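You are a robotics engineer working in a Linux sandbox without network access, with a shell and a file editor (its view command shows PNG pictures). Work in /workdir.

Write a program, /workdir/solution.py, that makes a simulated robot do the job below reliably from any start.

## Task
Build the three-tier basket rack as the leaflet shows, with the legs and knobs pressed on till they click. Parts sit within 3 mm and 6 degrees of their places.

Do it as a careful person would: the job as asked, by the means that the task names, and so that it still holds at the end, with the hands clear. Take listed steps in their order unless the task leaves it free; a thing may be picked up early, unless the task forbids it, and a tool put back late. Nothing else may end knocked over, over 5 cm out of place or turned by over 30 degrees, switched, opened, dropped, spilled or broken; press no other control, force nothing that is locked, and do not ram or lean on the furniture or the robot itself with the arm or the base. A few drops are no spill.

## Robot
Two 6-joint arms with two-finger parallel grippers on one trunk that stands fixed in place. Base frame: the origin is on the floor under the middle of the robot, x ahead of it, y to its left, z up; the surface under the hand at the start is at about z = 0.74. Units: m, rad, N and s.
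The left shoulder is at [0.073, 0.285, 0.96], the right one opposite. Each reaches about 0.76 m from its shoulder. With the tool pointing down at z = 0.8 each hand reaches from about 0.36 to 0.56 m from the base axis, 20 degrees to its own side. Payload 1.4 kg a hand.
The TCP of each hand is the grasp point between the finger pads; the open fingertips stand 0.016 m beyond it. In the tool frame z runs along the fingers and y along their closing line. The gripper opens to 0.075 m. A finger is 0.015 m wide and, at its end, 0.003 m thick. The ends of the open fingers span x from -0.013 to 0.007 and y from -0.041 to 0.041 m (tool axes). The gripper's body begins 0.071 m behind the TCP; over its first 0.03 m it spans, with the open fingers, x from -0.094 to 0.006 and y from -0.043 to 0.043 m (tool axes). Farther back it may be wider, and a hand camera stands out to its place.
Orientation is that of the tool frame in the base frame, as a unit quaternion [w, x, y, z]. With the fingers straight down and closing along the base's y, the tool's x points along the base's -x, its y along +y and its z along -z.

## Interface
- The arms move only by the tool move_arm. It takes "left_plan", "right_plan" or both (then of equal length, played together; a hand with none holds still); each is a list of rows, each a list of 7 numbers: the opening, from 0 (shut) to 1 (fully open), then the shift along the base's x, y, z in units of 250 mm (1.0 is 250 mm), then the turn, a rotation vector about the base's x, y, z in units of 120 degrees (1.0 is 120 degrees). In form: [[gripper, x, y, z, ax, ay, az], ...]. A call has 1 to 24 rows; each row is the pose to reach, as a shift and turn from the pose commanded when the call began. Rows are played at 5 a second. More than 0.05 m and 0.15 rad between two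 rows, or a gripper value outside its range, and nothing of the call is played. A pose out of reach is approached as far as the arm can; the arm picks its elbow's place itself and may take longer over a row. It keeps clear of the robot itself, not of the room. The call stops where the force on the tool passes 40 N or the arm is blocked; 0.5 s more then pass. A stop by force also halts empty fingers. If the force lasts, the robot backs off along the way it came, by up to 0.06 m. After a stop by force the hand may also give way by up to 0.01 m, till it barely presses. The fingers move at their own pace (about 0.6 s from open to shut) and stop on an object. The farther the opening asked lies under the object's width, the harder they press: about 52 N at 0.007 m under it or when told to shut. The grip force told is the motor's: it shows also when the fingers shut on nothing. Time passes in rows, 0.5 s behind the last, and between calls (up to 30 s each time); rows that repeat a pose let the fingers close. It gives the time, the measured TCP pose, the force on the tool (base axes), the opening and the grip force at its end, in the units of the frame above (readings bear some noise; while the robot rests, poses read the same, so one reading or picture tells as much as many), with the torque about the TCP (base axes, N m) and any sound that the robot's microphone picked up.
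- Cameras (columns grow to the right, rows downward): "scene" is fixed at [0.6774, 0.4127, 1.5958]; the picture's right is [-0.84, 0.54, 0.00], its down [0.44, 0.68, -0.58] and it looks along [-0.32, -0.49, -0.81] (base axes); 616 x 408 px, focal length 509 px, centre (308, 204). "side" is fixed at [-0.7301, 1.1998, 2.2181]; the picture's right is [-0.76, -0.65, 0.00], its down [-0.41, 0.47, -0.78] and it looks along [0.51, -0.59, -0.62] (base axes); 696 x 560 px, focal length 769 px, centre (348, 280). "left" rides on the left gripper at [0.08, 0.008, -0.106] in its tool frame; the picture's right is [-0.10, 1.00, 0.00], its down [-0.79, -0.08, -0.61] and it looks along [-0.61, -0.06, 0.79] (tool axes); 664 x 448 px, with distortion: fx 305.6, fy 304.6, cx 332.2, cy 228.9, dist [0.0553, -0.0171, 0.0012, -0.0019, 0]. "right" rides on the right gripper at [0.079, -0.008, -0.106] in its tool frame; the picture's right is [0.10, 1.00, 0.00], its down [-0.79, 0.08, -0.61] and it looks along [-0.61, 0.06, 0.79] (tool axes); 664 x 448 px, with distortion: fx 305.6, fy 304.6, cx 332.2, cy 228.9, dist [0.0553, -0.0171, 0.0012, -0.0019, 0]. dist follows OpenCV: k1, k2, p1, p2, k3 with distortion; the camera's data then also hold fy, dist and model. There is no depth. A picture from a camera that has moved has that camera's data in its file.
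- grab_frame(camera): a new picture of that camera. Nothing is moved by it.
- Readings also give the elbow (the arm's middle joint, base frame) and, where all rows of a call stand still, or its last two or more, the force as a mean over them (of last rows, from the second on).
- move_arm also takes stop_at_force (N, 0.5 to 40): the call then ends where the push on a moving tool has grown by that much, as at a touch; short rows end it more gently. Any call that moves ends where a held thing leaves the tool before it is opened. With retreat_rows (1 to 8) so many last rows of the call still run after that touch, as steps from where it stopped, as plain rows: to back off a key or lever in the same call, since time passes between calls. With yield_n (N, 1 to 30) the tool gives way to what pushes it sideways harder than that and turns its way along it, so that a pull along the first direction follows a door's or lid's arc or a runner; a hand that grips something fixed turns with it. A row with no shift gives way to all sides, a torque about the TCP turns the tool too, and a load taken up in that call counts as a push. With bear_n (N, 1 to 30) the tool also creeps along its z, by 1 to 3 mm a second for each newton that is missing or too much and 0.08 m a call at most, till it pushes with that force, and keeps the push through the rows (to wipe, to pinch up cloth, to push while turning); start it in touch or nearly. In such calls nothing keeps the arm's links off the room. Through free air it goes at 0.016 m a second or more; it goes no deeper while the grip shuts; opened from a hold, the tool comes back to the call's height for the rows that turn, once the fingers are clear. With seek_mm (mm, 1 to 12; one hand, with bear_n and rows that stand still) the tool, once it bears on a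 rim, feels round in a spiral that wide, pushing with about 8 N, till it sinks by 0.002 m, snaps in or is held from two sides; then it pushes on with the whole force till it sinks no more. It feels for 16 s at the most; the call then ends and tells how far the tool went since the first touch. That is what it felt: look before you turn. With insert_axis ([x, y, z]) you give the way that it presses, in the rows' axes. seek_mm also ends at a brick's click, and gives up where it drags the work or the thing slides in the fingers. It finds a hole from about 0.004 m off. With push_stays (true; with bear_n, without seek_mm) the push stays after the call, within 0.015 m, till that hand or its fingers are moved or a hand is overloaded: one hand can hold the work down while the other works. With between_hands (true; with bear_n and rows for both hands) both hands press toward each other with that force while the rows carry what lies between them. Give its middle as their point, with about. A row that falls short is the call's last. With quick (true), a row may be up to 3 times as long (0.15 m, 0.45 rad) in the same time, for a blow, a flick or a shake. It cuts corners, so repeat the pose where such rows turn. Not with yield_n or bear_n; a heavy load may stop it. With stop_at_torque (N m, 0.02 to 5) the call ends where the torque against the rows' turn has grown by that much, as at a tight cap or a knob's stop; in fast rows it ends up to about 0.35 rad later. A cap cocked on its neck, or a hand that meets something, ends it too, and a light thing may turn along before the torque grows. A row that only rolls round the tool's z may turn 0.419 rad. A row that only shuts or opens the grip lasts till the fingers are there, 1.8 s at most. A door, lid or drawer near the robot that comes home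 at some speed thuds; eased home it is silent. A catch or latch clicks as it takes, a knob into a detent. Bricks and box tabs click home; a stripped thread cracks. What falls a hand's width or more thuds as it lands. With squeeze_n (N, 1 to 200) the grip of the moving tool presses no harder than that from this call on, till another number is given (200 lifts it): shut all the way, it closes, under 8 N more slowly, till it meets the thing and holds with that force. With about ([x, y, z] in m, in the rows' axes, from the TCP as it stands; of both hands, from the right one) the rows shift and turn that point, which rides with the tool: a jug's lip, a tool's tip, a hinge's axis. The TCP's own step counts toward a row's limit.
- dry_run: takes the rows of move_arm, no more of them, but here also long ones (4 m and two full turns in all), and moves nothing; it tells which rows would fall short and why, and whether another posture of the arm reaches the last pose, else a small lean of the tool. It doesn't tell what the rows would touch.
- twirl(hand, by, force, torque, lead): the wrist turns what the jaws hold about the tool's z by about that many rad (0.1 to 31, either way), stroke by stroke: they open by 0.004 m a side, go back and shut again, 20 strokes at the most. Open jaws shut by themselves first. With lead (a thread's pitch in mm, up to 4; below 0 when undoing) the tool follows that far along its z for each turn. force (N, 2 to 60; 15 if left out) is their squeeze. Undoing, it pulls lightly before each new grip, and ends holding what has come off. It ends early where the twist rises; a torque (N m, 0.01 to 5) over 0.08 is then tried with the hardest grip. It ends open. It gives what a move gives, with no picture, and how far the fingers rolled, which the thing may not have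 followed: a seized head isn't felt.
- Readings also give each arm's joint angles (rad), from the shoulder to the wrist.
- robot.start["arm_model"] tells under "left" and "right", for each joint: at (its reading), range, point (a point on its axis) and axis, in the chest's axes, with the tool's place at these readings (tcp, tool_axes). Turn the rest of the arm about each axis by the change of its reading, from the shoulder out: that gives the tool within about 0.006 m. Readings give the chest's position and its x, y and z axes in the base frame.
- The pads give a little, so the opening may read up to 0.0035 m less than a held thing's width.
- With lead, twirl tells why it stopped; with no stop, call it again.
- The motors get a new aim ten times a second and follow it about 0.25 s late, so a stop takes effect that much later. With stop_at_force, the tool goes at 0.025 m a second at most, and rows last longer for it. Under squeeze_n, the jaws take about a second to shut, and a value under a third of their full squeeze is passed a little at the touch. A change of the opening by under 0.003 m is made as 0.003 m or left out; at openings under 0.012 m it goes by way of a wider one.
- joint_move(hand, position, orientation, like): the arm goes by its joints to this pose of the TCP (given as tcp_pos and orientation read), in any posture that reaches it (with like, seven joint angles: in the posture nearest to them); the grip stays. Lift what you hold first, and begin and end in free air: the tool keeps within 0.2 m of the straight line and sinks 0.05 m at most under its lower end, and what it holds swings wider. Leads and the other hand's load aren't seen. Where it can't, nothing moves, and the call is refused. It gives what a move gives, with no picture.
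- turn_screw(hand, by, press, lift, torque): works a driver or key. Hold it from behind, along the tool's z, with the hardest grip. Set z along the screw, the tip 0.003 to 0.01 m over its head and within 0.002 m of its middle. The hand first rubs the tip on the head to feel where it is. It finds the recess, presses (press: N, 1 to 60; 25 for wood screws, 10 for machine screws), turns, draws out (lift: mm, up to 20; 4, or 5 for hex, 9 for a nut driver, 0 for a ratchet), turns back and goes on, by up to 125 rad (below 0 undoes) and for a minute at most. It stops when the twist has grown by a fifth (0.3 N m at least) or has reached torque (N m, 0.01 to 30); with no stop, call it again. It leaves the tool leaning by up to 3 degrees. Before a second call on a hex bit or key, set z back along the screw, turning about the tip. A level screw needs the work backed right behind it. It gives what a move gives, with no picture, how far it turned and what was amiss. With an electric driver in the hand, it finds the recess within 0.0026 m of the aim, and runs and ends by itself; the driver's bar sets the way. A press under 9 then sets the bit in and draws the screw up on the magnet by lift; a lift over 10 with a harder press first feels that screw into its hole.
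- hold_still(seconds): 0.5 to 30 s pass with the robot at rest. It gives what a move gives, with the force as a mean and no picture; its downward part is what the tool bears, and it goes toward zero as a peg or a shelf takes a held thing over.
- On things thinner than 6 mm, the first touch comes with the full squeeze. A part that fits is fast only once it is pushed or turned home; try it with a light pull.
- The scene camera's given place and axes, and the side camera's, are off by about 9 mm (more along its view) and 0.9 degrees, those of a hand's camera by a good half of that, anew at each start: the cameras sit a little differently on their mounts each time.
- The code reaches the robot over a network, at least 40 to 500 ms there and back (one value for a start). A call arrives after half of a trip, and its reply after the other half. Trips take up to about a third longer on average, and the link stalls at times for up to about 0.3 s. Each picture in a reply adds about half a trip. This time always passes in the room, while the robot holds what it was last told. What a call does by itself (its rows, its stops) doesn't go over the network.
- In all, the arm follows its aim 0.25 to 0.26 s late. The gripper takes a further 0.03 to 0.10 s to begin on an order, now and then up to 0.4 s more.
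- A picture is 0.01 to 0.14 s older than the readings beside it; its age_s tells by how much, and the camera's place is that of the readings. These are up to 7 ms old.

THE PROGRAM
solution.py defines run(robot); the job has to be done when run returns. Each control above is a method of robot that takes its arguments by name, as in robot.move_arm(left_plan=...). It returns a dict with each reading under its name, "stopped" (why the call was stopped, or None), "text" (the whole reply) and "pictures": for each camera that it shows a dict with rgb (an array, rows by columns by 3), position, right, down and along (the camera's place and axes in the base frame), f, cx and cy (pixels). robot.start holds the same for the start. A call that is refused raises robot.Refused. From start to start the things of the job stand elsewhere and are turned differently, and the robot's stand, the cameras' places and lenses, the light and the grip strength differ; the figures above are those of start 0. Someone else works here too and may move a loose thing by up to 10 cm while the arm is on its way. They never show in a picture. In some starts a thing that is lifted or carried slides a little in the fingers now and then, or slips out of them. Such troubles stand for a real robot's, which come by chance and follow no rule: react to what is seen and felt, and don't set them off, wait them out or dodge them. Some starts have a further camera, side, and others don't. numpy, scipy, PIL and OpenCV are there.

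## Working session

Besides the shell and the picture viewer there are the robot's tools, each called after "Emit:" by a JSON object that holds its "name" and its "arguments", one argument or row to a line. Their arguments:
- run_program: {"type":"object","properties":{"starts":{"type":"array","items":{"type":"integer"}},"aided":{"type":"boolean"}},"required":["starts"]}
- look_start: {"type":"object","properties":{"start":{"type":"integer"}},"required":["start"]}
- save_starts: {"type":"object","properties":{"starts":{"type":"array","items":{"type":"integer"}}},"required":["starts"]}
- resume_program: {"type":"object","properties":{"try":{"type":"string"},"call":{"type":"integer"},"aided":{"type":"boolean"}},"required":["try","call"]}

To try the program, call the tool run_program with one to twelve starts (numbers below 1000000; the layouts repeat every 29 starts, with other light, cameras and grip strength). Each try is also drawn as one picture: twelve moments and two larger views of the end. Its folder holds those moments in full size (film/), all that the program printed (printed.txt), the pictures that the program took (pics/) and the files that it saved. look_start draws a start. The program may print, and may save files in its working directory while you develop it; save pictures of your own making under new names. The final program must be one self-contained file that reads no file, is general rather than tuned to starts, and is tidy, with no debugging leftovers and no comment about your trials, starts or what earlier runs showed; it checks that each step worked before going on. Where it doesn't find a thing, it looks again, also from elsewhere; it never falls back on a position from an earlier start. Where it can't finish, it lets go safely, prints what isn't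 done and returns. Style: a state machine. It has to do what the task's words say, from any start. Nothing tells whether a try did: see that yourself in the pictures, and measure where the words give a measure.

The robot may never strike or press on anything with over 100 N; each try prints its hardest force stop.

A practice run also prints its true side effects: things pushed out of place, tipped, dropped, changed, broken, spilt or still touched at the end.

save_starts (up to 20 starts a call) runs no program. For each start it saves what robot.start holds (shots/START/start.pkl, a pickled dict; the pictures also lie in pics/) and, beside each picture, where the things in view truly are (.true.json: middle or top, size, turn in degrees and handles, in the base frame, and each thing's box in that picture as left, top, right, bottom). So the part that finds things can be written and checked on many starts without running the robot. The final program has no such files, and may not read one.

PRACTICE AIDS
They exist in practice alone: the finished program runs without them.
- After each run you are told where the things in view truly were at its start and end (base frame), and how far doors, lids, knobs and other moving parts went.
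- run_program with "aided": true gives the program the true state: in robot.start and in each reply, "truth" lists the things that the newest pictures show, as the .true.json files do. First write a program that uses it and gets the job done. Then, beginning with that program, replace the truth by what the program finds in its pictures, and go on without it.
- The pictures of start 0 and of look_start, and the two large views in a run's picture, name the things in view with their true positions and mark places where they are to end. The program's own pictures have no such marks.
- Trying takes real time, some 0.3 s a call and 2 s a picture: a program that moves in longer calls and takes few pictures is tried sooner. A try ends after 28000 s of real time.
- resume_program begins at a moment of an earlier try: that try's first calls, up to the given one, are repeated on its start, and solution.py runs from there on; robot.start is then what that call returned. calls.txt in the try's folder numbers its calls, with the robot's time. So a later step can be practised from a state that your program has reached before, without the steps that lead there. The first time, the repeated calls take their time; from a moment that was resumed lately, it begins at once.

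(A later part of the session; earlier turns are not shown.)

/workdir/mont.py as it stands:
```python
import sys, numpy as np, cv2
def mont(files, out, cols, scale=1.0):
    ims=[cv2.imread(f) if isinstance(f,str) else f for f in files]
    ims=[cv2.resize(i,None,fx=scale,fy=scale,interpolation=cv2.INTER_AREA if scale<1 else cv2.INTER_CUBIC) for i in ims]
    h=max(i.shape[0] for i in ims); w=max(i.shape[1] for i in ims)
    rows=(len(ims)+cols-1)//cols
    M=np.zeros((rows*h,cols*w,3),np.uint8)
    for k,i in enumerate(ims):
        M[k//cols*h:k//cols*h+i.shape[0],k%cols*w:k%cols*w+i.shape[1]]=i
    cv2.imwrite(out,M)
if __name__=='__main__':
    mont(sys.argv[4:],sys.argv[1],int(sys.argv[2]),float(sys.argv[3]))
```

```bash
cd /workdir; cat src/d_vision.py src/e_arm.py
```

```text
# ---------------------------------------------------------------- vision

class Node:
    """A pose, given in its parent's axes or, without a parent, in the base frame."""

    def __init__(self, place, parent=None):
        self.place, self.parent = place, parent

    def world(self):
        return self.place if self.parent is None else self.parent.world() @ self.place

    def chain(self):
        return [self] + (self.parent.chain() if self.parent else [])

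    def attach(self, parent):
        world = self.world()
        self.place, self.parent = world if parent is None else inv(parent.world()) @ world, parent


class Body(Node):
    """A shape of one colour at a pose."""

    def __init__(self, shape, colour, place, parent=None):
        super().__init__(place, parent)
        self.shape, self.colour = shape, colour


def sample(image, pixels):
    pixels = pixels.astype(np.float32)
    return cv2.remap(image, pixels[..., 0], pixels[..., 1], cv2.INTER_LINEAR, borderMode=cv2.BORDER_REPLICATE)


def disc(radius):
    return cv2.getStructuringElement(cv2.MORPH_ELLIPSE, (2 * radius + 1, 2 * radius + 1))


def camera_pose(picture):
    axes = np.array([picture["right"], picture["down"], picture["along"]]).T
    return pose(picture["position"], Rotation.from_matrix(axes).as_matrix())


class View(Node):
    """One picture with its camera's pose and lens."""

    def __init__(self, picture, place, parent=None):
        super().__init__(place, parent)
        self.rgb = np.asarray(picture["rgb"], np.float32)
        self.height, self.width = self.rgb.shape[:2]
        self.focus = np.array([picture["f"], picture.get("fy", picture["f"])])
        self.centre = np.array([picture["cx"], picture["cy"]]) - 0.5
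        self.lens = np.array(picture.get("dist", np.zeros(5)))
        self.open = np.ones((self.height, self.width), np.float32)
        self.table = np.array([150.0, 147.0, 128.0], np.float32)
        self.maps = {}

    def project(self, points):
        """Pixels of points given in the camera's axes."""
        z = np.maximum(points[..., 2], 1e-3)
        x, y = np.clip(points[..., 0] / z, -1.6, 1.6), np.clip(points[..., 1] / z, -1.6, 1.6)
        k1, k2, p1, p2, _ = self.lens
        r2 = x * x + y * y
        k = 1 + k1 * r2 + k2 * r2 * r2
        return np.stack([x * k + 2 * p1 * x * y + p2 * (r2 + 2 * x * x),
                         y * k + p1 * (r2 + 2 * y * y) + 2 * p2 * x * y], -1) * self.focus + self.centre

    def ray(self, pixel):
        """The direction, in the base frame, in which a pixel looks."""
        d = np.append((pixel - self.centre) / self.focus, 1.0)
        for _ in range(4):
            d[:2] += (pixel - self.project(d)) / self.focus
        return self.world()[:3, :3] @ d

    def shown(self, points):
        """Pixels of points given in the camera's axes, and which of them lie in the free part of the picture."""
        pixels = self.project(points)
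        ok = (points[..., 2] > 0.015) & (pixels > 3).all(-1) & (pixels < [self.width - 4, self.height - 4]).all(-1)
        at = pixels[ok].round().astype(int)
        ok[ok] = self.open[at[:, 1], at[:, 0]] > 0
        return pixels, ok

    def silhouette(self, shape, place, scale=1.0, origin=(0, 0), size=None):
        """The mask that a shape at a pose in the base frame covers, in a scaled window of the picture."""
        mask = np.zeros(size or (self.height, self.width), np.uint8)
        points = apply(inv(self.world()) @ place, shape.corners)
        pixels = ((self.project(points) - origin + 0.5) * scale - 0.5) * 16
        start = 0
        for piece in shape.pieces:
            part = slice(start, start + len(piece))
            start += len(piece)
            if points[part, 2].max() > 0.015:
                cv2.fillConvexPoly(mask, cv2.convexHull(pixels[part].astype(np.int32)), 1, cv2.LINE_8, 4)
        return mask

    def cover(self, bodies, margin):
        """Leave out what these bodies hide."""
        for body in bodies:
            self.open[cv2.dilate(self.silhouette(body.shape, body.world()), disc(margin)) > 0] = 0

    def cover_balls(self, centres, radii):
        for centre, radius in zip(apply(inv(self.world()), centres), radii):
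            sin = min(radius / np.linalg.norm(centre), 0.99)
            rim = ring(0, 0, math.sqrt(1 - sin * sin), sin) @ turn_onto(EZ, centre).T
            if rim[:, 2].max() > 0.5:
                cv2.fillConvexPoly(self.open, cv2.convexHull(self.project(rim).astype(np.int32)), 0)

    def point_at(self, pixel, z):
        """Where a pixel's ray meets the level z, or None."""
        eye, ray = self.world()[:3, 3], self.ray(np.asarray(pixel, float))
        return eye + ray * (z - eye[2]) / ray[2] if ray[2] * (z - eye[2]) > 1e-3 else None

    def table_colour(self):
        """The most common colour where the bench should be, or None if too little of it shows."""
        x, y = np.meshgrid(np.arange(0.26, 0.62, 0.005), np.arange(-0.5, 0.4, 0.005))
        grid = np.stack([x.ravel(), y.ravel(), np.full(x.size, TABLE)], 1)
        pixels, ok = self.shown(apply(inv(self.world()), grid))
        if ok.sum() < 800:
            return None
        colours = np.log(sample(cv2.GaussianBlur(self.rgb, (0, 0), 1), pixels[ok][None])[0] + 3)
        hues = colours - colours.mean(1, keepdims=True)
        hue = np.array([0.05, 0.04, -0.09])
        for limit in (0.15, 0.08, 0.04, 0.03):
            near = np.linalg.norm(hues - hue, axis=1) < limit
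            if near.sum() < 300:
                return None
            hue = np.median(hues[near], 0)
        return np.exp(np.median(colours[near], 0)) - 3

    def channels(self):
        """Light, blueness and redness, all 0 for the bench's colour, and the first two for the bench nearby."""
        if "channels" not in self.maps:
            r, g, b = cv2.split(np.log(cv2.GaussianBlur(self.rgb, (0, 0), 0.8) / self.table + 0.06) - 0.058)
            light, blue, red = (r + g + b) / 3, b - (r + g) / 2, r - g
            small = [cv2.resize(c, None, fx=0.25, fy=0.25, interpolation=cv2.INTER_AREA)
                     for c in (light, blue, red, self.open)]
            local = [np.zeros_like(small[0])] * 2
            for limit in (0.045, 0.03, 0.022):
                bench = ((np.abs(small[1] - local[1]) < limit) & (np.abs(small[2]) < 0.04) & (small[3] > 0.9)
                         & (np.abs(small[0] - local[0]) < 8 * limit)).astype(np.float32)
                weight = cv2.GaussianBlur(bench, (0, 0), 6) + 0.02
                local = [cv2.GaussianBlur(c * bench, (0, 0), 6) / weight for c in small[:2]]
            self.maps["channels"] = [light, blue, red] + [cv2.resize(c, (self.width, self.height)) for c in local]
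        return self.maps["channels"]

    def likeness(self, colour):
        """For each pixel, from -1 to 1, how much it looks like that colour; 0 where it is covered."""
        if colour not in self.maps:
            light, blue, red, local_light, local_blue = self.channels()
            tests = COLOURS[colour](light, blue, red, light - local_light, blue - local_blue)
            like = np.clip(np.minimum.reduce(tests), -1, 1)
            if colour in HOLED:
                _, labels, stats, _ = cv2.connectedComponentsWithStats((like < 0.3).astype(np.uint8), connectivity=4)
                like[(stats[:, 4] < 150)[labels]] = 1
            self.maps[colour] = like
        return self.maps[colour] * self.open

    def edge_field(self):
        """For each pixel, the way that an edge nearby runs: its strength times cosine and sine of twice its angle."""
        gx, gy = (cv2.Sobel(cv2.GaussianBlur(self.rgb, (0, 0), 0.7), cv2.CV_32F, *order) / 8 for order in ((1, 0), (0, 1)))
        field = np.dstack([(gx * gx - gy * gy).sum(2), 2 * (gx * gy).sum(2)])
        return cv2.GaussianBlur(field * (self.open / (np.linalg.norm(field, axis=2) + 50))[..., None], (0, 0), 1.2)

    def scan(self, bodies, others, node, nudges, spread):
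        """Move the node that the bodies ride on by the likely nudge that lays most of their edges on the picture's."""
        outlines = [self.outline(body, others) for body in bodies]
        points = np.vstack([apply(inv(node.world()) @ body.world(), o[0]) for body, o in zip(bodies, outlines)])
        every = len(points) // 400 + 1
        points, (nx, ny) = points[::every], np.vstack([o[2] for o in outlines])[::every].T
        if len(points):
            places = poses(node.place[:3, 3] + nudges[:, :3], Rotation.from_rotvec(nudges[:, 3:]).as_matrix() @ node.place[:3, :3])
            cameras = inv(self.world()) @ node.world() @ inv(node.place) @ places
            field, ways, scores = self.edge_field(), np.stack([nx * nx - ny * ny, 2 * nx * ny], 1), []
            for chunk in np.array_split(cameras, len(cameras) // 1000 + 1):
                pixels = self.project(points @ np.swapaxes(chunk[:, :3, :3], 1, 2) + chunk[:, None, :3, 3])
                scores.append((sample(field, pixels) * ways).sum(2).mean(1))
            node.place = places[(np.concatenate(scores) - 0.02 * np.log1p(((nudges / spread) ** 2).sum(1))).argmax()]

    def may_hide(self, body, behind):
        a, b = (apply(x.world(), x.shape.middle) - self.world()[:3, 3] for x in (body, behind))
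        halves = [math.asin(min(x.shape.radius / math.sqrt(v @ v), 1)) for x, v in ((body, a), (behind, b))]
        return a @ b > math.cos(sum(halves)) * math.sqrt((a @ a) * (b @ b))

    def unhidden(self, body, points, others):
        """Which points, given in a body's axes, none of the others hides."""
        eye, ok = apply(inv(body.world()), self.world()[:3, 3]), np.ones(len(points), bool)
        for other in others:
            if other is not body and self.may_hide(other, body):
                into = inv(other.world()) @ body.world()
                ok &= other.shape.hit(apply(into, eye), (points - eye) @ into[:3, :3].T) > 1
        return ok

    def outline(self, body, others):
        """The body's visible edge points: in its own axes, as pixels, their outward normals, and which are outline."""
        relative = inv(self.world()) @ body.world()
        eye = inv(relative)[:3, 3]
        points, tangents = body.shape.in_sight(eye)
        ok = self.shown(apply(relative, points))[1]
        points, tangents = points[ok], tangents[ok]
        rays = points - eye
        aside = unit(cross(rays, tangents)) * (1.5 / self.focus[0] * np.linalg.norm(rays, axis=1))[:, None]
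        free, free_back = np.isinf(body.shape.hit(eye, rays + aside)), np.isinf(body.shape.hit(eye, rays - aside))
        aside[free_back] *= -1
        ok = self.unhidden(body, np.vstack([points - 1.5 * aside, points + 1.5 * aside]), others).reshape(2, -1).all(0)
        points, tangents, aside = points[ok], tangents[ok], aside[ok]
        pixels = self.project(apply(relative, points))
        normals = unit(self.project(apply(relative, points + 1e-4 * tangents)) - pixels)[:, ::-1] * [-1, 1]
        normals *= np.sign((normals * (self.project(apply(relative, points + aside)) - pixels)).sum(1))[:, None]
        return points, pixels, normals, (free ^ free_back)[ok]

    def colour_edges(self, colour, pixels, normals, reach):
        """Along each normal: how far out the colour ends, and a weight."""
        steps = np.arange(-reach - 4.0, reach + 4.1)
        line = pixels[:, None] + normals[:, None] * steps[:, None]
        inside = (line > 0).all(-1) & (line < [self.width - 1, self.height - 1]).all(-1)
        total = np.cumsum(sample(self.likeness(colour), line) * inside, 1)
        score = np.minimum(total[:, 4:-4] - total[:, :-8], total[:, 4:-4] - total[:, 8:]) / 4
        steps = steps[4:-4] + 0.5
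        best = (score - 0.3 * np.abs(steps) / reach).argmax(1)
        return steps[best], 1.0 * (score[np.arange(len(best)), best] > 0.3)

    def sharp_edges(self, pixels, normals, reach):
        """Along each normal: how far out the strongest nearby edge lies, and a weight."""
        steps = np.arange(-reach - 1, reach + 1.1, 0.5)
        line = pixels[:, None] + normals[:, None] * steps[:, None]
        along = (normals[:, ::-1] * [-1, 1])[:, None]
        colours = sum(sample(self.rgb, line + k * along) for k in (-1, 0, 1)) / 3
        slope, steps = np.linalg.norm(colours[:, 2:] - colours[:, :-2], axis=2), steps[1:-1]
        peak = (slope[:, 1:-1] >= slope[:, 2:]) & (slope[:, 1:-1] > slope[:, :-2])
        best = (slope[:, 1:-1] * peak * np.exp(-0.5 * (steps[1:-1] / reach) ** 2)).argmax(1)
        rows = np.arange(len(best))
        before, top, after = (slope[rows, best + k] for k in range(3))
        shift = np.clip(0.25 * (before - after) / np.minimum(before - 2 * top + after, -1e-6), -0.5, 0.5)
        return steps[best + 1] + shift, np.clip(top / 30, 0, 1) * (peak[rows, best] & (top > 8))


class Match:
    """A body's edges in one view, and where the picture has them."""

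    def __init__(self, view, body, others, coarse):
        self.view, self.body, self.coarse = view, body, coarse
        self.points, _, self.normals, self.outer = view.outline(body, others)
        if coarse:
            self.points, self.normals, self.outer = (a[self.outer] for a in (self.points, self.normals, self.outer))
        self.found = self.weights = None

    def in_camera(self):
        return apply(inv(self.view.world()) @ self.body.world(), self.points)

    def search(self, reach):
        pixels = self.view.project(self.in_camera())
        if self.coarse:
            offsets, weights = self.view.colour_edges(self.body.colour, pixels, self.normals, reach)
        else:
            offsets, weights = self.view.sharp_edges(pixels, self.normals, reach)
        self.found, self.weights = pixels + self.normals * offsets[:, None], weights * np.where(self.outer, 1, 0.5)

    def errors(self):
        return ((self.found - self.view.project(self.in_camera())) * self.normals).sum(1)

    def slopes(self, free):
        """How each edge point moves along its normal with a nudge of each free node."""
        seen, world = self.in_camera(), apply(self.body.world(), self.points)
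        pull = np.c_[self.normals, -(self.normals * seen[:, :2]).sum(1) / seen[:, 2]]
        pull = (pull * (self.view.focus[0] / seen[:, 2:])) @ self.view.world()[:3, :3].T
        slopes = np.zeros((len(seen), len(free), 6))
        for k, node in enumerate(free):
            sign = (node in self.body.chain()) - (node in self.view.chain())
            if sign:
                axes = node.parent.world()[:3, :3] if node.parent else np.eye(3)
                slopes[:, k] = sign * np.c_[pull @ axes, cross(world - node.world()[:3, 3], pull) @ axes]
        return slopes.reshape(len(seen), -1)


class Fit:
    """Moves the free nodes ({node: six standard deviations}) till the bodies' edges lie on the pictures' edges."""

    def __init__(self, views, free, bodies, others=(), reach=8):
        self.free, self.priors = list(free), [node.place for node in free]
        self.stiffness = 1 / np.concatenate([np.asarray(free[node], float) for node in free]) ** 2
        self.information = np.diag(self.stiffness)
        stages = [(r, r) for r in (30, 20, 12, 7, 4) if r <= reach] + [(2.5, 2), (1.5, 1.5)]
        for stage in stages:
            self.matches = [Match(view, body, list(bodies) + list(others), stage[0] > 3)
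                            for view in views for body in bodies]
            self.matches = [m for m in self.matches if len(m.points)]
            for r in stage:
                for match in self.matches:
                    match.search(r)
                for share in (0.8, 0.6, 0.5) if r > 3 else (0.5, 0.4, 0.3):
                    self.step(r * share, 1 / max(r / 2, 1) ** 2)

    def step(self, scale, trust):
        self.information = np.diag(self.stiffness)
        push = -self.stiffness * np.concatenate([gap(n.place, p) for n, p in zip(self.free, self.priors)])
        for match in self.matches:
            errors, slopes = match.errors(), match.slopes(self.free)
            weights = trust * match.weights / (1 + (errors / scale) ** 2) ** 2
            self.information += slopes.T @ (slopes * weights[:, None])
            push += slopes.T @ (weights * errors)
        for node, d in zip(self.free, np.linalg.solve(self.information, push).reshape(-1, 6)):
            node.place = nudge(node.place, d)

    def spread(self, node):
        """The covariance of a free node's pose."""
        k = 6 * self.free.index(node)
        return np.linalg.inv(self.information)[k:k + 6, k:k + 6]


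# ---------------------------------------------------------------- the arms

OPEN = 0.075
# What parts the true tool from the motors' readings: six joint offsets, the sag of two wrist joints, the shift and
# lean of the arm's foot, and the shift of the TCP. These are the values expected before anything has been seen.
FAULT_MEAN = np.array([0, 6, 0, 0, 0, 0, 10, 4.5, 0, 0, 0, 0, -14, 0, 0, 0]) * 1e-3
FAULT_SPREAD = np.array([5, 7, 5, 40, 22, 30, 3, 2, 8, 4, 3, 4, 5, 1, 0.5, 1]) * 1e-3
JOINT_PLAY = np.array([2.2, 0.8, 0.8, 1.2, 1.0, 0.8]) * 1e-3
STIFFNESS = np.array([80.0, 80.0, 80.0, 10.0, 10.0, 10.0])
FRICTION = np.array([4, 14, 9, 11, 7, 6]) * 1e-3
STRAIGHTEST = 0.11
SAG = np.array([0, 4, -3, 5.5, 0, 0]) * 1e-3


def hand_balls():
    """Balls (x, y, z, radius, side) that fill the gripper; those with a side ride on that finger."""
    balls = []
    for z, step in ((13.2, 3.5), (9, 4.5), (4, 6), (-2, 7), (-10, 8), (-20, 10), (-32, 13), (-46, 17), (-60, 22)):
        back, front, inner, outer = (np.interp(z, FINGER[:, 0], FINGER[:, k]) for k in range(1, 5))
        radius = max((outer - inner) / 2, 1.6) + max(0.0, -z - 15) * 0.06
        for x in np.linspace(back + radius * 0.7, front - radius * 0.7, round((front - back - radius) / step) + 1):
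            balls += [(x, side * (inner + radius), z, radius, side) for side in (-1, 1)]
    balls += [(x, y, -84, 23, 0) for x in (-80, -56, -32, -8) for y in (-29, 0, 29)]
    balls += [(-44, 0, z, 42, 0) for z in (-110, -140, -175)]
    balls += [(-80, 0, -112, 25, 0), (82, 0, -110, 28, 0), (50, 0, -116, 16, 0), (28, 0, -118, 16, 0), (6, 0, -120, 16, 0)]
    return np.array(balls) * [MM, MM, MM, MM, 1]


HAND = hand_balls()
LINK_RADII = np.array([52, 52, 52, 48, 48, 48, 50, 60, 54, 54]) * MM
NO_LOAD = np.zeros((0, 3))


def gripper_balls(tools, opening):
    """Centres of the gripper's balls for an array of tool poses."""
    centres = HAND[:, :3] + np.multiply.outer(np.multiply.outer(opening, HAND[:, 4]) / 2, EY)
    return centres @ np.swapaxes(tools[..., :3, :3], -1, -2) + tools[..., None, :3, 3]


class Arm:
    """One arm. Its angles are azimuth, three pitches, swing and roll: R = Rz Ry Ry Ry Rx Rz."""

    def __init__(self, side, start):
        self.side = side
        model, real = start["arm_model"][side], [0, 1, 3, 4, 5, 6]
        chest = np.array(start["chest position"])
        point, axis = np.array(model["point"])[real] + chest, unit(np.array(model["axis"], float)[real])
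        tool = pose(np.array(model["tcp"]) + chest, Rotation.from_matrix(np.array(model["tool_axes"]).T).as_matrix())
        hub = point[5] + axis[5] * ((point[4] - point[5]) @ axis[5])
        self.foot = np.append(point[0, :2], point[1, 2])
        self.lengths = np.linalg.norm(np.diff([self.foot, point[1], point[2], point[3], hub], axis=0), axis=1)
        self.offset = tool[:3, :3].T @ (tool[:3, 3] - hub)
        self.faults = FAULT_MEAN.copy()
        at = self.plain_angles(tool, self.offset)[0]
        signs = np.sign((self.jacobian(at)[3:].T * axis).sum(1))
        spans = np.array(model["range"])[real] - np.array(model["at"])[real][:, None]
        self.limits = np.sort(at[:, None] + signs[:, None] * spans, axis=1)
        self.limits[2, 0] = STRAIGHTEST
        self.read(start)
        self.aim = self.q.copy()
        self.opening = self.width
        self.trim, self.sag = np.eye(4), SAG
        self.adrift = False
        self.node = Node(self.tool(self.q))
        self.pinch = Node(np.eye(4), self.node)
        self.mount = self.held = self.grasp = self.other = None
        out = np.sign(self.foot[1])
        self.parking = self.solve(pose((0.29, out * 0.34, 1.07), turns(out * 0.17, 2) @ turns(2.95, 1)))[0]

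    def read(self, reply):
        self.reading = quaternion_pose(reply[self.side + "_tcp_pos"], reply[self.side + "_orientation"])
        self.q = self.plain_angles(self.reading, self.offset)[0]
        self.width = reply[self.side + "_grip_width"]
        self.force = np.array(reply[self.side + "_force"])

    def plain_frames(self, q, offset):
        """Shoulder, elbow, wrist and hub points, the wrist's axes and the tool's pose, for an array of angles."""
        out = np.stack([np.cos(q[..., 0]), np.sin(q[..., 0]), np.zeros_like(q[..., 0])], -1)
        points = [self.foot + self.lengths[0] * out]
        pitches = np.cumsum(q[..., 1:4], -1)
        for k in range(3):
            pitch = pitches[..., k, None]
            points.append(points[-1] + self.lengths[k + 1] * (np.sin(pitch) * out + np.cos(pitch) * EZ))
        wrist = turns(q[..., 0], 2) @ turns(pitches[..., 2], 1)
        axes = wrist @ turns(q[..., 4], 0) @ turns(q[..., 5], 2)
        return points, wrist, poses(points[-1] + axes @ offset, axes)

    def plain_angles(self, tools, offset, straightest=0.0):
        """Angles for an array of tool poses, and how far the elbow could still stretch."""
        hub = tools[..., :3, 3] - tools[..., :3, :3] @ offset - self.foot
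        azimuth = np.arctan2(hub[..., 1], hub[..., 0])
        m = turns(-azimuth, 2) @ tools[..., :3, :3]
        pitch = np.arctan2(m[..., 0, 2], m[..., 2, 2]) % (2 * math.pi)
        near, upper, fore, link = self.lengths
        x = np.hypot(hub[..., 0], hub[..., 1]) - near - link * np.sin(pitch)
        z = hub[..., 2] - link * np.cos(pitch)
        elbow = np.arccos(np.clip((x * x + z * z - upper ** 2 - fore ** 2) / (2 * upper * fore), -1, math.cos(straightest)))
        shoulder = np.arctan2(x, z) - np.arctan2(fore * np.sin(elbow), upper + fore * np.cos(elbow))
        return np.stack([azimuth, shoulder, elbow, pitch - shoulder - elbow, -np.arcsin(np.clip(m[..., 1, 2], -1, 1)),
                         np.arctan2(m[..., 1, 0], m[..., 1, 1])], -1), upper + fore - np.hypot(x, z)

    def commanded(self, q):
        return self.plain_frames(q, self.offset)[2]

    def bend(self, q):
        """How far the links stand from what the motors read."""
        pitch = q[..., 1:4].sum(-1)
        bend = np.zeros(q.shape) + self.faults[:6]
        bend[..., 3] += self.faults[6] * np.sin(pitch)
        bend[..., 4] += self.faults[7] * np.sin(q[..., 4]) * np.cos(pitch)
        return bend

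    def stand(self):
        lean = rot(np.append(self.faults[11:13], 0))
        return pose(self.foot + self.faults[8:11] - lean @ self.foot, lean)

    def tool(self, q):
        """Where the tool truly is at these motor angles."""
        return self.stand() @ self.plain_frames(q + self.bend(q), self.offset + self.faults[13:])[2]

    def solve(self, tools):
        """Motor angles for an array of true tool poses, and their least distance from a limit."""
        q, stretch = self.plain_angles(inv(self.stand()) @ tools, self.offset + self.faults[13:], STRAIGHTEST + 0.03)
        q = q - self.bend(q)
        return q, np.minimum(np.minimum(self.slack(q), stretch * 25), 1.3 - np.abs(q[..., 4]))

    def jacobian(self, q, point=None):
        points, wrist, tool = self.plain_frames(q, self.offset)
        axes = np.stack([np.zeros_like(points[0]) + EZ] + [wrist[..., 1]] * 3 + [wrist[..., 0], tool[..., :3, 2]], -2)
        origins = np.stack([np.zeros_like(points[0]) + self.foot] + points + points[-1:], -2)
        levers = (tool[..., :3, 3] if point is None else point)[..., None, :] - origins
        return np.swapaxes(np.concatenate([cross(axes, levers), axes], -1), -1, -2)

    def pushing(self, q, point, force):
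        """How far beyond these angles the motors must aim for the arm to push with a force at a point."""
        return force @ self.jacobian(q, point)[..., :3, :] / STIFFNESS

    def friction(self, q):
        """How far beyond a joint its motor must aim before it moves; the shoulder's grows with the reach."""
        reach = np.linalg.norm((self.plain_frames(q, self.offset)[0][3] - self.foot)[:2])
        return FRICTION + [0, 0.03 * (reach - 0.33), 0, 0, 0, 0]

    def slack(self, q):
        return np.minimum(q - self.limits[:, 0], self.limits[:, 1] - q).min(-1)

    def balls(self, q, opening, load=NO_LOAD):
        """Centres and radii of the balls that fill the arm and its load (points in tool axes) for an array of angles."""
        (shoulder, elbow, wrist, hub), axes, tool = self.plain_frames(q + self.bend(q), self.offset + self.faults[13:])
        links = [hub - 0.05 * axes[..., 0], wrist - 0.025 * axes[..., 0]]
        links += [wrist + (elbow - wrist) * f for f in (0, 0.2, 0.4, 0.6, 0.8, 1)]
        links += [elbow + (shoulder - elbow) * f for f in (0.25, 0.5)]
        carried = load @ np.swapaxes(tool[..., :3, :3], -1, -2) + tool[..., None, :3, 3]
        centres = np.concatenate([gripper_balls(tool, opening), np.stack(links, -2), carried], -2)
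        return apply(self.stand(), centres), np.concatenate([HAND[:, 3], LINK_RADII, np.zeros(len(load))])

    def load(self):
        return apply(self.pinch.place @ self.held.place, self.held.kind.skin) if self.held else NO_LOAD

    def update(self):
        self.node.place = self.trim @ self.tool(self.q)

    def angles(self, tool):
        """Motor angles for a tool pose near the place that the camera last looked at."""
        return self.solve(inv(self.trim) @ tool)[0]

    def fingers(self):
        return [Body(FINGERS[side], "black", pose(side * self.width / 2 * EY), self.node) for side in (-1, 1)]

    def gripper(self):
        return self.fingers() + [Body(PALM, "black", np.eye(4), self.node)]


def calibrate(arms, sightings):
    """Fit the arms' faults to sightings (arm, angles, thing, its pose in the tool's axes, covariance there) of things
    that stand still on the bench. Returns the things' poses."""
    things = list(dict.fromkeys(s[2] for s in sightings))
    size = len(FAULT_MEAN)
    x = np.concatenate([arm.faults for arm in arms] + [np.zeros(3 * len(things))])
    roots = []
    for arm, q, thing, seen, covariance in sightings:
        world = arm.tool(q) @ seen
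        k = size * len(arms) + 3 * things.index(thing)
        x[k:k + 3] = world[0, 3], world[1, 3], yaw_of(world)
        turn = np.kron(np.eye(2), arm.tool(q)[:3, :3])
        play = arm.jacobian(q, world[:3, 3]) * JOINT_PLAY
        floor = np.diag([0.3 * MM] * 3 + [0.1 * DEG] * 3) ** 2
        roots.append(np.linalg.inv(np.linalg.cholesky(3 * turn @ covariance @ turn.T + play @ play.T + floor)))

    def errors(x):
        for k, arm in enumerate(arms):
            arm.faults = x[size * k:size * (k + 1)]
        flats = x[size * len(arms):].reshape(-1, 3)
        places = {thing: flat_pose(f[0], f[1], TABLE, f[2]) for thing, f in zip(things, flats)}
        misses = [gap(arm.tool(q) @ seen, places[thing]) for arm, q, thing, seen, _ in sightings]
        for miss in misses:
            miss[5] = wrap(miss[5], math.pi)
        misses = [root @ miss for root, miss in zip(roots, misses)]
        return np.concatenate(misses + [(arm.faults - FAULT_MEAN) / FAULT_SPREAD for arm in arms]), places

    slopes = None
    for k, scale in enumerate((1e3, 30, 15, 8, 5, 4, 4)):
        e = errors(x)[0]
        if k in (0, 2):
            slopes = np.array([(errors(x + 1e-6 * d)[0] - e) / 1e-6 for d in np.eye(len(x))]).T
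        weights = np.ones(len(e))
        n = 6 * len(sightings)
        weights[:n] = np.repeat(1 / (1 + (e[:n].reshape(-1, 6) ** 2).sum(1) / scale ** 2), 6)
        x = x - np.linalg.solve(slopes.T @ (slopes * weights[:, None]), slopes.T @ (weights * e))
    return errors(x)[1]
```

```bash
cd /workdir; cat dv.py | head -80; cat src/f_kinds.py; cat src/g_find.py
```

```text
import pickle,glob,time,os,sys
for f in sorted(glob.glob('/workdir/src/[a-w]_*.py'))+['/workdir/src/z_dev.py']: exec(compile(open(f).read(),f,'exec'))
sys.path.insert(0,'/workdir')
from mont import mont
def rundir(r): return sorted(glob.glob(f'/workdir/runs/{r}*'),key=len)[0]
def replies(r):
    out={}
    with open(rundir(r)+'/dev/replies.pk','rb') as f:
        while True:
            try: n,name,kw,rep=pickle.load(f)
            except EOFError: return out
            out[n]=(name,kw,rep)
class Replay:
    def __init__(s,r):
        s.rep=replies(r); s.start=pickle.load(open(rundir(r)+'/dev/start.pk','rb')); s.Refused=Exception
    def __getattr__(s,name):
        def call(**kw):
            if DEV['calls'] not in s.rep: raise SystemExit('replay over')
            n,k,rep=s.rep[DEV['calls']]
            if n!=name or (name=='grab_frame' and k!=kw): raise SystemExit(f'replay diverged at {DEV["calls"]}: {n} vs {name}')
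            return dict(rep,pictures={c:dict(p,rgb=cv2.imdecode(p['rgb'],1)) for c,p in rep['pictures'].items()})
        return call
def load(r,call,name='*'):
    os.makedirs('/workdir/tmp/d',exist_ok=True)
    f=sorted(glob.glob(rundir(r)+f'/dev/s{call:04d}_{name}.pk'),key=os.path.getmtime)[0]
    return restore(f,Recorder(Replay(r)))
def scatter(pts,xr,yr,title='',size=(330,230)):
    im=np.full((size[1],size[0],3),255,np.uint8); P=lambda x,y:(int((x-xr[0])/(xr[1]-xr[0])*size[0]),int((yr[1]-y)/(yr[1]-yr[0])*size[1]))
    for y in np.linspace(*yr,7)[1:-1]: cv2.line(im,P(xr[0],y),P(xr[1],y),(225,225,225),1); cv2.putText(im,f'{y:.3g}',P(xr[0],y),0,.35,(0,0,0),1)
    for x in np.linspace(*xr,5)[1:-1]: cv2.putText(im,f'{x:.2g}',(P(x,0)[0],size[1]-3),0,.35,(0,0,0),1)
    C=dict(r=(0,0,255),b=(255,0,0),g=(0,160,0),y=(0,200,220),k=(0,0,0))
    for x,y,c,m in pts: cv2.drawMarker(im,P(x,y),C[c],cv2.MARKER_DIAMOND if m else cv2.MARKER_TILTED_CROSS,6,1)
    cv2.putText(im,title,(40,12),0,.4,(0,0,0),1); cv2.rectangle(im,(0,0),(size[0]-1,size[1]-1),(0,0,0),1); return im
def pic(r,call,R={}):
    if r not in R: R.clear(); R[r]=replies(r)
    return cv2.imdecode(list(R[r][call][2]['pictures'].values())[0]['rgb'],1)[...,::-1].copy()
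def topmap(job,extra=(),k=5):
    W=job.world; h=np.logical_and.accumulate(W.unknown,2).sum(2)
    im=np.full(h.shape+(3,),255,np.uint8); im[W.cleanness<=0]=(200,230,255); im[h>0]=np.stack([200-h*9]*3,-1)[h>0]
    im=cv2.resize(im[::-1,::-1],None,fx=k,fy=k,interpolation=cv2.INTER_NEAREST)
    P=lambda p:np.stack([(BENCH_HIGH[1]-p[...,1])/CELL*k+k/2,(BENCH_HIGH[0]-p[...,0])/CELL*k+k/2],-1).astype(np.int32)
    C=dict(green=(0,160,0),yellow=(0,200,230),red=(0,0,220),blue=(255,0,0),white=(255,0,255),black=(0,0,0),wood=(40,90,150))
    for b in W.bodies(): cv2.polylines(im,[cv2.convexHull(P(apply(b.world(),b.shape.corners)))],True,C[b.colour],1)
    cv2.polylines(im,[cv2.convexHull(P(apply(job.foreman.site.world(),BASKET.shape.corners)))],True,(255,255,0),1)
    for a in W.arms: cv2.circle(im,tuple(int(v) for v in P(a.foot)),int(.6/CELL*k),(200,200,0),1)
    cv2.line(im,tuple(int(v) for v in P(np.array([W.near,1]))),tuple(int(v) for v in P(np.array([W.near,-1]))),(0,128,0),1)
    for p in extra: cv2.circle(im,tuple(int(v) for v in P(np.asarray(p))),2,(0,0,255),-1)
    return im
import re
def events(pat,runs):
    out=[]
    for d in sorted(glob.glob(f'/workdir/runs/{runs}')):
        for l in open(d+'/log.txt'):
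            if re.search(pat,l): out.append((os.path.basename(d),int(l[1:].split()[0]),l.strip()))
    return out
_RC={}
class CachedReplay(Replay):
    def __init__(s,r):
        if r not in _RC: _RC.clear(); _RC[r]=Replay(r)
        s.__dict__.update(_RC[r].__dict__)
def rerun(r,call,quiet=True):
    """run again the state that was active at this call; returns job, last view, exception"""
    fs=[f for f in sorted(glob.glob(rundir(r)+'/dev/s[0-9]*.pk'),key=lambda f:(os.path.basename(f)[:5],os.path.getmtime(f))) if int(os.path.basename(f)[1:5])<call]
    job,state=restore(fs[-1],Recorder(CachedReplay(r))); views=[]; look=job.rig.look
    def spy(arm):
        v=look(arm); v.fixed=v.world(); views.append(v); return v
    job.rig.look=spy; import io; DEV['log']=io.StringIO() if quiet else None; err=None
    try: state()
    except (Trouble,SystemExit) as e: err=e
    job.text=DEV['log'].getvalue() if quiet else ''; DEV['log']=None
    return job,views,err
def crop(v,bodies,centre,others=(),half=60,size=200,text=''):
    u=v.project(apply(inv(v.world()),centre)); s=size/2/half
    M=np.array([[s,0,size/2-s*u[0]],[0,s,size/2-s*u[1]]]); im=cv2.warpAffine(v.rgb[...,::-1].astype(np.uint8),M,(size,size),flags=cv2.INTER_CUBIC)
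    for b in bodies:
        for p in v.outline(b,list(others))[1][::2]: cv2.circle(im,tuple(int(x*16) for x in M@[*p,1]),9,(255,0,255),-1,cv2.LINE_AA,4)
    cv2.putText(im,text,(2,11),0,.38,(0,0,255),1,cv2.LINE_AA); return im
def sheet(ims,cols=6,path='/workdir/tmp/a.png'):
    ims=list(ims)+[np.zeros_like(ims[0])]*(-len(ims)%cols)
    cv2.imwrite(path,np.vstack([np.hstack(ims[k:k+cols]) for k in range(0,len(ims),cols)]))


# ---------------------------------------------------------------- what can be done with each kind of part

class Grasp:
    """A pinch: the tool's pose in the part's axes, the width between the pads, and how much it is disliked."""

    def __init__(self, tool, width, cost):
        self.tool, self.width, self.cost = tool, width, cost
        self.opening = min(width + 16 * MM, OPEN) * (width > 0)


class Kind:
    """A kind of part. It looks the same after `fold` turns about its z; `downs` are the sides that it can rest on;
    `pinches` are (point, closing direction, width, cost) in mm, the point being where the pads' middles go."""

    def __init__(self, name, shape, fold, downs, pinches=(), depths=(3,)):
        self.name, self.shape, self.fold = name, shape, fold
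        self.spins = poses(np.zeros(3), turns(np.arange(fold) * 2 * math.pi / fold, 2))
        self.rests = [self.resting(turn_onto(unit(np.array(down, float) + [1e-9, 0, 0]), -EZ)) for down in downs]
        self.skin = self.thinned(shape.edges(np.array([1.0, 0.5, 0.2]))[0], shape.radius / 9)
        self.grasps = [grasp for pinch in pinches for grasp in self.around(*pinch, depths)]
        self.tools = np.array([grasp.tool for grasp in self.grasps]).reshape(-1, 4, 4)
        self.costs = np.array([grasp.cost for grasp in self.grasps])

    def resting(self, axes):
        """The pose with these axes that touches the floor z = 0, its middle over the origin."""
        return pose(-(axes @ self.shape.middle) * [1, 1, 0] - (self.shape.corners @ axes[2]).min() * EZ, axes)

    @staticmethod
    def thinned(points, spacing):
        return points[np.unique((points / spacing).round(), axis=0, return_index=True)[1]]

    def around(self, point, closing, width, cost, depths):
        """The grasps of one pinch from all the directions in which the open hand is clear of the part."""
        grasps = []
        for flip in (1,) if self.fold > 2 else (1, -1):
            y = flip * np.array(closing, float)
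            for angle in np.arange(0, 360, 9) * DEG:
                z = rot(y * angle) @ -EZ if abs(y[2]) < 0.5 else rot(y * angle) @ EX
                axes = np.stack([cross(y, z), y, z], 1)
                for depth in depths:
                    tool = pose((point - axes @ [-2.0, 0, depth]) * MM, axes)
                    grasp = Grasp(tool, width * MM, cost + 0.03 * max(depth, 0))
                    tools = np.array([tool, tool @ pose(-0.012 * EZ), tool, tool])
                    openings = [grasp.opening, grasp.opening, grasp.width + 8 * MM, grasp.width + 3 * MM]
                    balls = gripper_balls(tools, np.array(openings))
                    room = self.shape.distance(balls.reshape(-1, 3)).reshape(4, -1) - HAND[:, 3]
                    if room[:3].min() > 2.5 * MM and room[3].min() > 0.5 * MM and room[0, HAND[:, 2] < -0.025].min() > 6 * MM:
                        grasps.append(grasp)
        return grasps

    def firm(self, grasp):
        """Whether enough of both pads bears on the part."""
        pad = np.array([(x, 0, z) for x in range(-14, 6, 2) for z in range(-12, 12, 2) if x > z - 17]) * MM
        inside = [self.shape.distance(apply(grasp.tool, pad + side * (grasp.width / 2 - MM) * EY)) < 0 for side in (-1, 1)]
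        return min(np.sum(inside, 1)) >= 12

    def level(self, place, like):
        """The pose, shifted and turned in the plane from like, that is nearest to place."""
        turn = rot(EZ * yaw_of(place @ inv(like)))
        shift = (apply(place, self.shape.middle) - apply(like, self.shape.middle)) * [1, 1, 0]
        middle = apply(like, self.shape.middle)
        return pose(middle + shift - turn @ middle, turn) @ like

    def tipped(self, place):
        """Whether a pose is of any but the usual rest."""
        return abs(place[2, 2] - self.rests[0][2, 2]) > 0.1

    def alike(self, place, like):
        """Whether a fit that starts from either of two resting poses would end the same."""
        if self is LEG:
            return abs(place[:3, 2] @ like[:3, 2]) > 0.9
        return abs(place[2, 3] - like[2, 3]) < MM and np.linalg.norm(gap(self.nearest_spin(place, like), like)[3:]) < 0.45

    def nearest_spin(self, place, like):
        """The pose that looks the same as place and is turned least from like."""
        if self.fold > 2:
            return pose(place[:3, 3], turn_onto(like[:3, 2], place[:3, 2]) @ like[:3, :3])
        options = place @ self.spins
        return options[(options[:, :3, :3] * like[:3, :3]).sum((1, 2)).argmax()]


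BASKET = Kind("basket", basket_shape(), 2, [-EZ, EZ],
              [((93, y, 30), EX, 3, 0.2 + abs(y) / 60) for y in (-30, 0, 30)]
              + [((x, 63, 30), EY, 3, abs(x) / 100) for x in (-58, -32, 32, 58)])
DIVIDER = Kind("divider", divider_shape(), 2, [EY],
               [((0, 0, 34), EY, 3, 0), ((0, 0, 12), EY, 3, 0.5), ((0, 0, 23), EZ, 46, 1)]
               + [((42, 0, 17), EZ, 34, 1), ((42, 0, 23), EY, 3, 1), ((42, 0, 31), EY, 3, 1)], (3, 10.5))
LEG = Kind("leg", leg_shape(), 36, [EX, -EZ],
           [((0, 0, z), EY, 20, cost) for z, cost in ((6, 0.8), (11, 0.1), (19, 0), (30, 0), (41, 0), (50, 0), (55, 0.8))], (2, 7, 10.5))
KNOB = Kind("knob", knob_shape(), 36, [-EZ, EX, EZ], [((0, 0, z), EY, 21.6, 0) for z in (6, 10, 13)], (2, 6.5, 9.5))
CUP = Kind("cup", cup_shape(), 1, [-EZ, EX, -EX, -EY, (0, 26, -7), (0, -8, 33)],
           [((0, -2, 25), EX, 58, 0), ((0, -16.5, 26), EY, 3, 0.1), ((0, -2, 11), EX, 58, 0.3), ((0, 0, 12), EY, 36, 0.3)]
           + [((0, y, 30), EX, 58, 0.6) for y in (-10, 10)] + [((x, 3.55, 31), EY, 43.1, 0.6) for x in (-20, 0, 20)])
HOLDER = Kind("holder", holder_shape(), 2, [-EZ])
POSTS = np.array([(x, y, 41.5) for x in (-90, 90) for y in (-60, 60)]) * MM
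FLOOR = 5.9 * MM
TIERS = ("green", "yellow", "red")
KIT = {**{(BASKET, colour): 1 for colour in TIERS},
       (HOLDER, "wood"): 1, (CUP, "blue"): 2, (DIVIDER, "white"): 3, (LEG, "white"): 8, (KNOB, "black"): 4}


class Part(Body):
    """A thing of the kit that has been found."""

    def __init__(self, kind, colour, place, parent=None):
        super().__init__(kind.shape, colour, place, parent)
        self.kind = kind
        self.built = False
        self.score = self.credits = 0.0
        self.moves = 0
        self.distance = 1.0
        self.contents = [Part(DIVIDER, "white", pose((0, y * MM, 8 * MM)), self) for y in (-36, 0, 36) if kind is HOLDER]

    def credit(self, score):
        self.credits += max(score - 0.7, 0)

    def trust(self):
        """How sure it is that the part is there, from all the pictures that bore it out."""
        return 9.0 if self.built else self.parent.trust() if isinstance(self.parent, Part) else self.credits

    def middle(self):
        return apply(self.world(), self.shape.middle)


# ---------------------------------------------------------------- finding parts in a picture

BENCH_LOW, BENCH_HIGH = np.array([0.19, -0.78]), np.array([0.87, 0.62])
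MADE_OUT = 0.55
UNUSUAL = 0.09


def loose(shift, turn, lift=0.7 * MM, lean=0.2 * DEG):
    """Standard deviations of a pose that is free mostly in the plane."""
    return np.array([shift, shift, lift, lean, lean, turn])


class Evidence:
    """How well one picture bears out a body at its pose."""

    def __init__(self, view, body, others):
        match = Match(view, body, others, False)
        self.shown = self.edges = self.fill = self.spill = self.score = 0.0
        if match.outer.sum() < 12:
            return
        relative = inv(view.world()) @ body.world()
        self.shown = len(match.points) / max(len(body.shape.in_sight(inv(relative)[:3, 3])[0]), 1)
        match.search(1.5)
        self.edges = np.average((np.abs(match.errors()) < 1.0) & (match.weights > 0), weights=0.4 + 0.6 * match.outer)
        pixels, normals = view.project(match.in_camera())[match.outer], match.normals[match.outer]
        like = view.likeness(body.colour)
        self.fill = (sample(like, pixels[:, None] - normals[:, None] * [[2], [3.5], [5]]) > 0).any(1).mean()
        self.spill = (sample(like, pixels[:, None] + normals[:, None] * [[2.5], [4]]) > 0.3).all(1).mean()
        self.score = 0.6 * self.edges + 0.4 * self.fill - 0.5 * self.spill + 0.08 * (body.kind is HOLDER)


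def lattice(*steps):
    """Nudges on a grid, given by (largest, step) in mm or degrees for each of the six axes, or 0 for none."""
    ticks = [np.arange(-step[0], step[0] + 0.01, step[1]) if step else [0.0] for step in steps]
    return np.stack(np.meshgrid(*ticks), -1).reshape(-1, 6) * ([MM] * 3 + [DEG] * 3)


def locate(view, bodies, free, others, searches, least=MADE_OUT):
    """Fit the bodies in several ways from the same start, and keep the fit that bears the first of them out best. A
    search is a reach in pixels, or a lattice of nudges to be tried on the first free node."""
    nodes, best = list(free), None
    priors = [node.place for node in nodes]
    for search in searches:
        spreads, reach = dict(free), search
        if not np.isscalar(search):
            spreads[nodes[0]], reach = np.maximum(free[nodes[0]], search.max(0) / 3), 3
            view.scan(bodies, others, nodes[0], search, spreads[nodes[0]])
        Fit([view], spreads, bodies, others, reach)
        seen = Evidence(view, bodies[0], others)
        if not best or seen.edges > best[0].edges + 0.04:
            best = seen, [node.place for node in nodes]
        for node, prior in zip(nodes, priors):
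            node.place = prior
        if best[0].edges > 0.76:
            break
    for node, place in zip(nodes, best[1] if best[0].edges >= least else priors):
        node.place = place
    return best[0]


LEG_SIDES = np.vstack([ring(0, 0, z * MM, (10 if z < 60 else 5.5) * MM, 14) for z in range(2, 72, 4)])
LEG_MOUTH = np.vstack([ring(0, 0, 0, radius * MM, 8) for radius in (1.5, 3.5)])
ROLLS = lattice((24, 2), (4, 4 / 3), 0, 0, 0, (8, 4))
NUDGES = lattice((4, 1), (4, 1), 0, 0, 0, (6, 2))


def shading(view, leg, others, nudges):
    """The poses of a lying leg for nudges along, across and round it, and how well the picture has each white on
    top, dark in the socket and not white beyond its outline."""
    eye = apply(inv(leg.place), view.world()[:3, 3])
    top = LEG_SIDES[unit(LEG_SIDES * [1, 1, 0]) @ leg.place[2, :3] > 0.4]
    top = top[(leg.shape.hit(eye, top - eye) > 1 - 1.5 * MM / np.linalg.norm(eye)) & view.unhidden(leg, top, others)]
    top = top[view.shown(apply(inv(view.world()) @ leg.place, top))[1]]
    rim, _, normals, outer = view.outline(leg, others)
    frame = flat_pose(*leg.middle(), math.atan2(leg.place[1, 2], leg.place[0, 2]))
    places = frame @ poses(nudges[:, :3], turns(nudges[:, 5], 2)) @ inv(frame) @ leg.place
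    if len(top) < 8 or outer.sum() < 16:
        return places, np.zeros(len(places))
    cameras = inv(view.world()) @ places

    def share(colour, points, aside=0):
        pixels = view.project(points @ np.swapaxes(cameras[:, :3, :3], 1, 2) + cameras[:, None, :3, 3]) + aside
        return (1 + sample(view.likeness(colour), pixels).mean(1)) / 2

    socket, stud = np.clip(np.array([-1, 1]) * unit(eye)[2] / 2 - 0.1, 0, 0.25)
    return places, (share("white", top) - share("white", rim[outer][::2], 2 * normals[outer][::2])
                    - socket * (1 - share("dark", LEG_MOUTH)) - stud * share("dark", LEG_MOUTH + leg.shape.high * EZ))


def settle(view, part, others, free, searches):
    """Fit a loose part to a picture. A lying leg has too faint an outline, and is fitted by its shading, both ways round."""
    if part.kind is not LEG or abs(part.place[2, 2]) > 0.5:
        return locate(view, [part] + part.contents, free, others, searches, 0)
    fits, priors = [], [node.place for node in free]
    for turn in (0, math.pi):
        part.place = pose(part.middle()) @ flat_pose(0, 0, 0, turn) @ pose(-part.middle()) @ part.place
        for _ in range(2):
            places, scores = shading(view, part, others, ROLLS)
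            part.place = places[(scores - 0.1 * np.abs(ROLLS) @ [1, 1, 0, 0, 0, 0.05]).argmax()]
        seen = locate(view, [part], {**free, part: np.minimum(free[part], loose(2 * MM, 3 * DEG))}, others, (3, NUDGES), 0)
        seen.score = 0.35 * seen.edges + 0.65 * shading(view, part, others, np.zeros((1, 6)))[1][0]
        fits.append((seen, [node.place for node in free]))
        for node, prior in zip(free, priors):
            node.place = prior
    margin = 0.01 + 0.25 * (1 - fits[1][0].score) * (part.trust() > 0.2)
    seen, places = fits[int(fits[1][0].score > fits[0][0].score + margin)]
    for node, place in zip(free, places):
        node.place = place
    return seen


def unexplained(view, colour, known):
    """The likeness to a colour, without what the known bodies account for or may hide."""
    like = view.likeness(colour)
    for body in known:
        mask = view.silhouette(body.shape, body.world())
        if body.colour == colour:
            like[cv2.dilate(mask, disc(3)) > 0] = 0
        else:
            like[(mask > 0) & (like < 0)] *= 0.3
    return like


class Blob:
    """A patch of one colour, in a window of the picture that is scaled to suit a kind of part."""

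    def __init__(self, view, kind, like, mask, floor):
        self.view, self.kind, self.floor = view, kind, floor
        self.centre = np.array([columns.mean(), rows.mean()])
        self.point = view.point_at(self.centre, floor + min(kind.shape.middle[2], 0.02))
        if self.point is None or (self.point[:2] < BENCH_LOW).any() or (self.point[:2] > BENCH_HIGH).any():
            self.point = None
            return
        seen = apply(inv(view.world()), self.point)
        reach = kind.shape.radius * view.focus[0] * np.linalg.norm(seen) / seen[2] ** 2
        self.scale, self.rim = min(1.0, 36 / reach), disc(int(min(reach, 36) / 6) + 1)
        self.area = len(rows) * self.scale ** 2
        self.low = np.array([columns.min(), rows.min()]) - 1.5 * reach
        size = ((np.array([columns.max(), rows.max()]) + 1.5 * reach - self.low) * self.scale).astype(int)
        near = np.where(cv2.dilate(mask, disc(3)) > 0, like, np.minimum(like, 0))
        to_window = np.c_[np.eye(2) * self.scale, (0.5 - self.low) * self.scale - 0.5]
        self.like, self.unlike = (cv2.warpAffine(cv2.blur(np.maximum(sign * near, 0), (round(1 / self.scale),) * 2),
                                                 to_window, tuple(int(n) for n in size)) for sign in (1, -1))

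    def drawn(self, place):
        return self.view.silhouette(self.kind.shape, place, self.scale, self.low, self.like.shape)

    def slid(self, place, start, end):
        """The pose slid along its floor as from one pixel to another."""
        start, end = (self.view.point_at(pixel, self.point[2]) for pixel in (start, end))
        return None if start is None or end is None else pose(end - start) @ place

    def guess(self, rest, yaw):
        """The pose of this rest and yaw whose silhouette overlaps the patch best, and that overlap."""
        place = flat_pose(self.point[0], self.point[1], self.floor, yaw) @ rest
        for _ in range(2):
            mask = self.drawn(place)
            m = cv2.moments(mask * (self.like + self.unlike + 0.05))
            if m["m00"] < 3 or self.area < 0.15 * m["m00"]:
                return 0.0, place
            centre = self.low + np.array([m["m10"], m["m01"]]) / m["m00"] / self.scale
            place = self.slid(place, centre, self.centre)
            if place is None:
                return 0.0, place
        mask = self.drawn(place)
        wide = cv2.dilate(mask, self.rim)
        x, y, w, h = cv2.boundingRect(wide)
        if w < 3:
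            return 0.0, place
        mask, wide = (a[y:y + h, x:x + w].astype(np.float32) for a in (mask, wide))
        inside, wrong, whole = (cv2.matchTemplate(a, b, cv2.TM_CCORR)
                                for a, b in ((self.like, mask), (self.unlike, mask), (self.like, wide)))
        overlap = inside / (whole + wrong + 0.2 * (mask.sum() - inside - wrong) + 1)
        _, best, _, at = cv2.minMaxLoc(overlap)
        place = self.slid(place, self.centre, self.centre + (np.array(at) - [x, y]) / self.scale)
        return (0.0 if place is None else best), place

    def guesses(self, rests):
        if self.point is None:
            return []
        return [self.guess(rest, yaw) for rest in rests
                for yaw in np.arange(0, 2 * math.pi / (self.kind.fold if abs(rest[2, 2]) > 0.99 else 1), 15 * DEG)]


def floor_under(view, mask, known):
    """The level of the basket's floor, or else the bench, on which a patch of the picture lies."""
    pixel, floors = np.argwhere(mask).mean(0)[::-1], [TABLE]
    for basket in known:
        if basket.kind is BASKET and basket.world()[2, 2] > 0.99:
            floor = basket.world()[2, 3] + FLOOR
            point = view.point_at(pixel, floor + 8 * MM)
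            if point is not None and (np.abs(apply(inv(basket.world()), point)[:2]) < POSTS[-1, :2]).all():
                floors.append(floor)
    return max(floors)


def find(view, kind, colour, known, rests=None, free=None, least=0.7, level=TABLE):
    """The parts of a kind that a picture shows besides the known bodies, best first."""
    found = []
    like = unexplained(view, colour, known)
    if kind is HOLDER:
        like = np.maximum(like, cv2.morphologyEx(np.minimum(like, 1), cv2.MORPH_CLOSE, disc(14)))
    solid = cv2.morphologyEx((like > 0.3).astype(np.uint8), cv2.MORPH_CLOSE, disc(1))
    count, labels, stats, _ = cv2.connectedComponentsWithStats(solid)
    blobs = [(labels == k).astype(np.uint8) for k in range(1, count) if stats[k, 4] > 40]
    while blobs:
        blob = blobs.pop()
        floor = level if kind in (BASKET, HOLDER) else floor_under(view, blob, known)
        options = Blob(view, kind, like, blob, floor).guesses(rests or kind.rests)
        options.sort(key=lambda option: -option[0])
        tried, best = [], None
        for score, place in options:
            if score < max(0.4, options[0][0] - 0.18) or len(tried) == 4:
                break
            if any(kind.alike(place, other) for other in tried):
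                continue
            tried.append(place)
            part = Part(kind, colour, place)
            seen = settle(view, part, known + found + part.contents, {part: loose(0.01, 0.2) if free is None else free},
                          (12 if kind.shape.radius > 0.04 else 7,))
            part.score = seen.score - 0.1 * (1 - seen.shown) - UNUSUAL * kind.tipped(place)
            if seen.shown > 0.4 and part.score > (best.score if best else least):
                part.distance = np.linalg.norm(part.middle() - view.world()[:3, 3]) / seen.shown ** 0.5
                part.place, best = kind.level(part.place, place) if free is None else part.place, part
        if best:
            found.append(best)
            taken = cv2.dilate(view.silhouette(kind.shape, best.place), disc(2)) > 0
            like[taken] = 0
            if (blob[taken] > 0).any() and blob[~taken].sum() > 0.25 * blob[taken].sum():
                blobs.append(blob * ~taken)
    return sorted(found, key=lambda part: -part.score)
```

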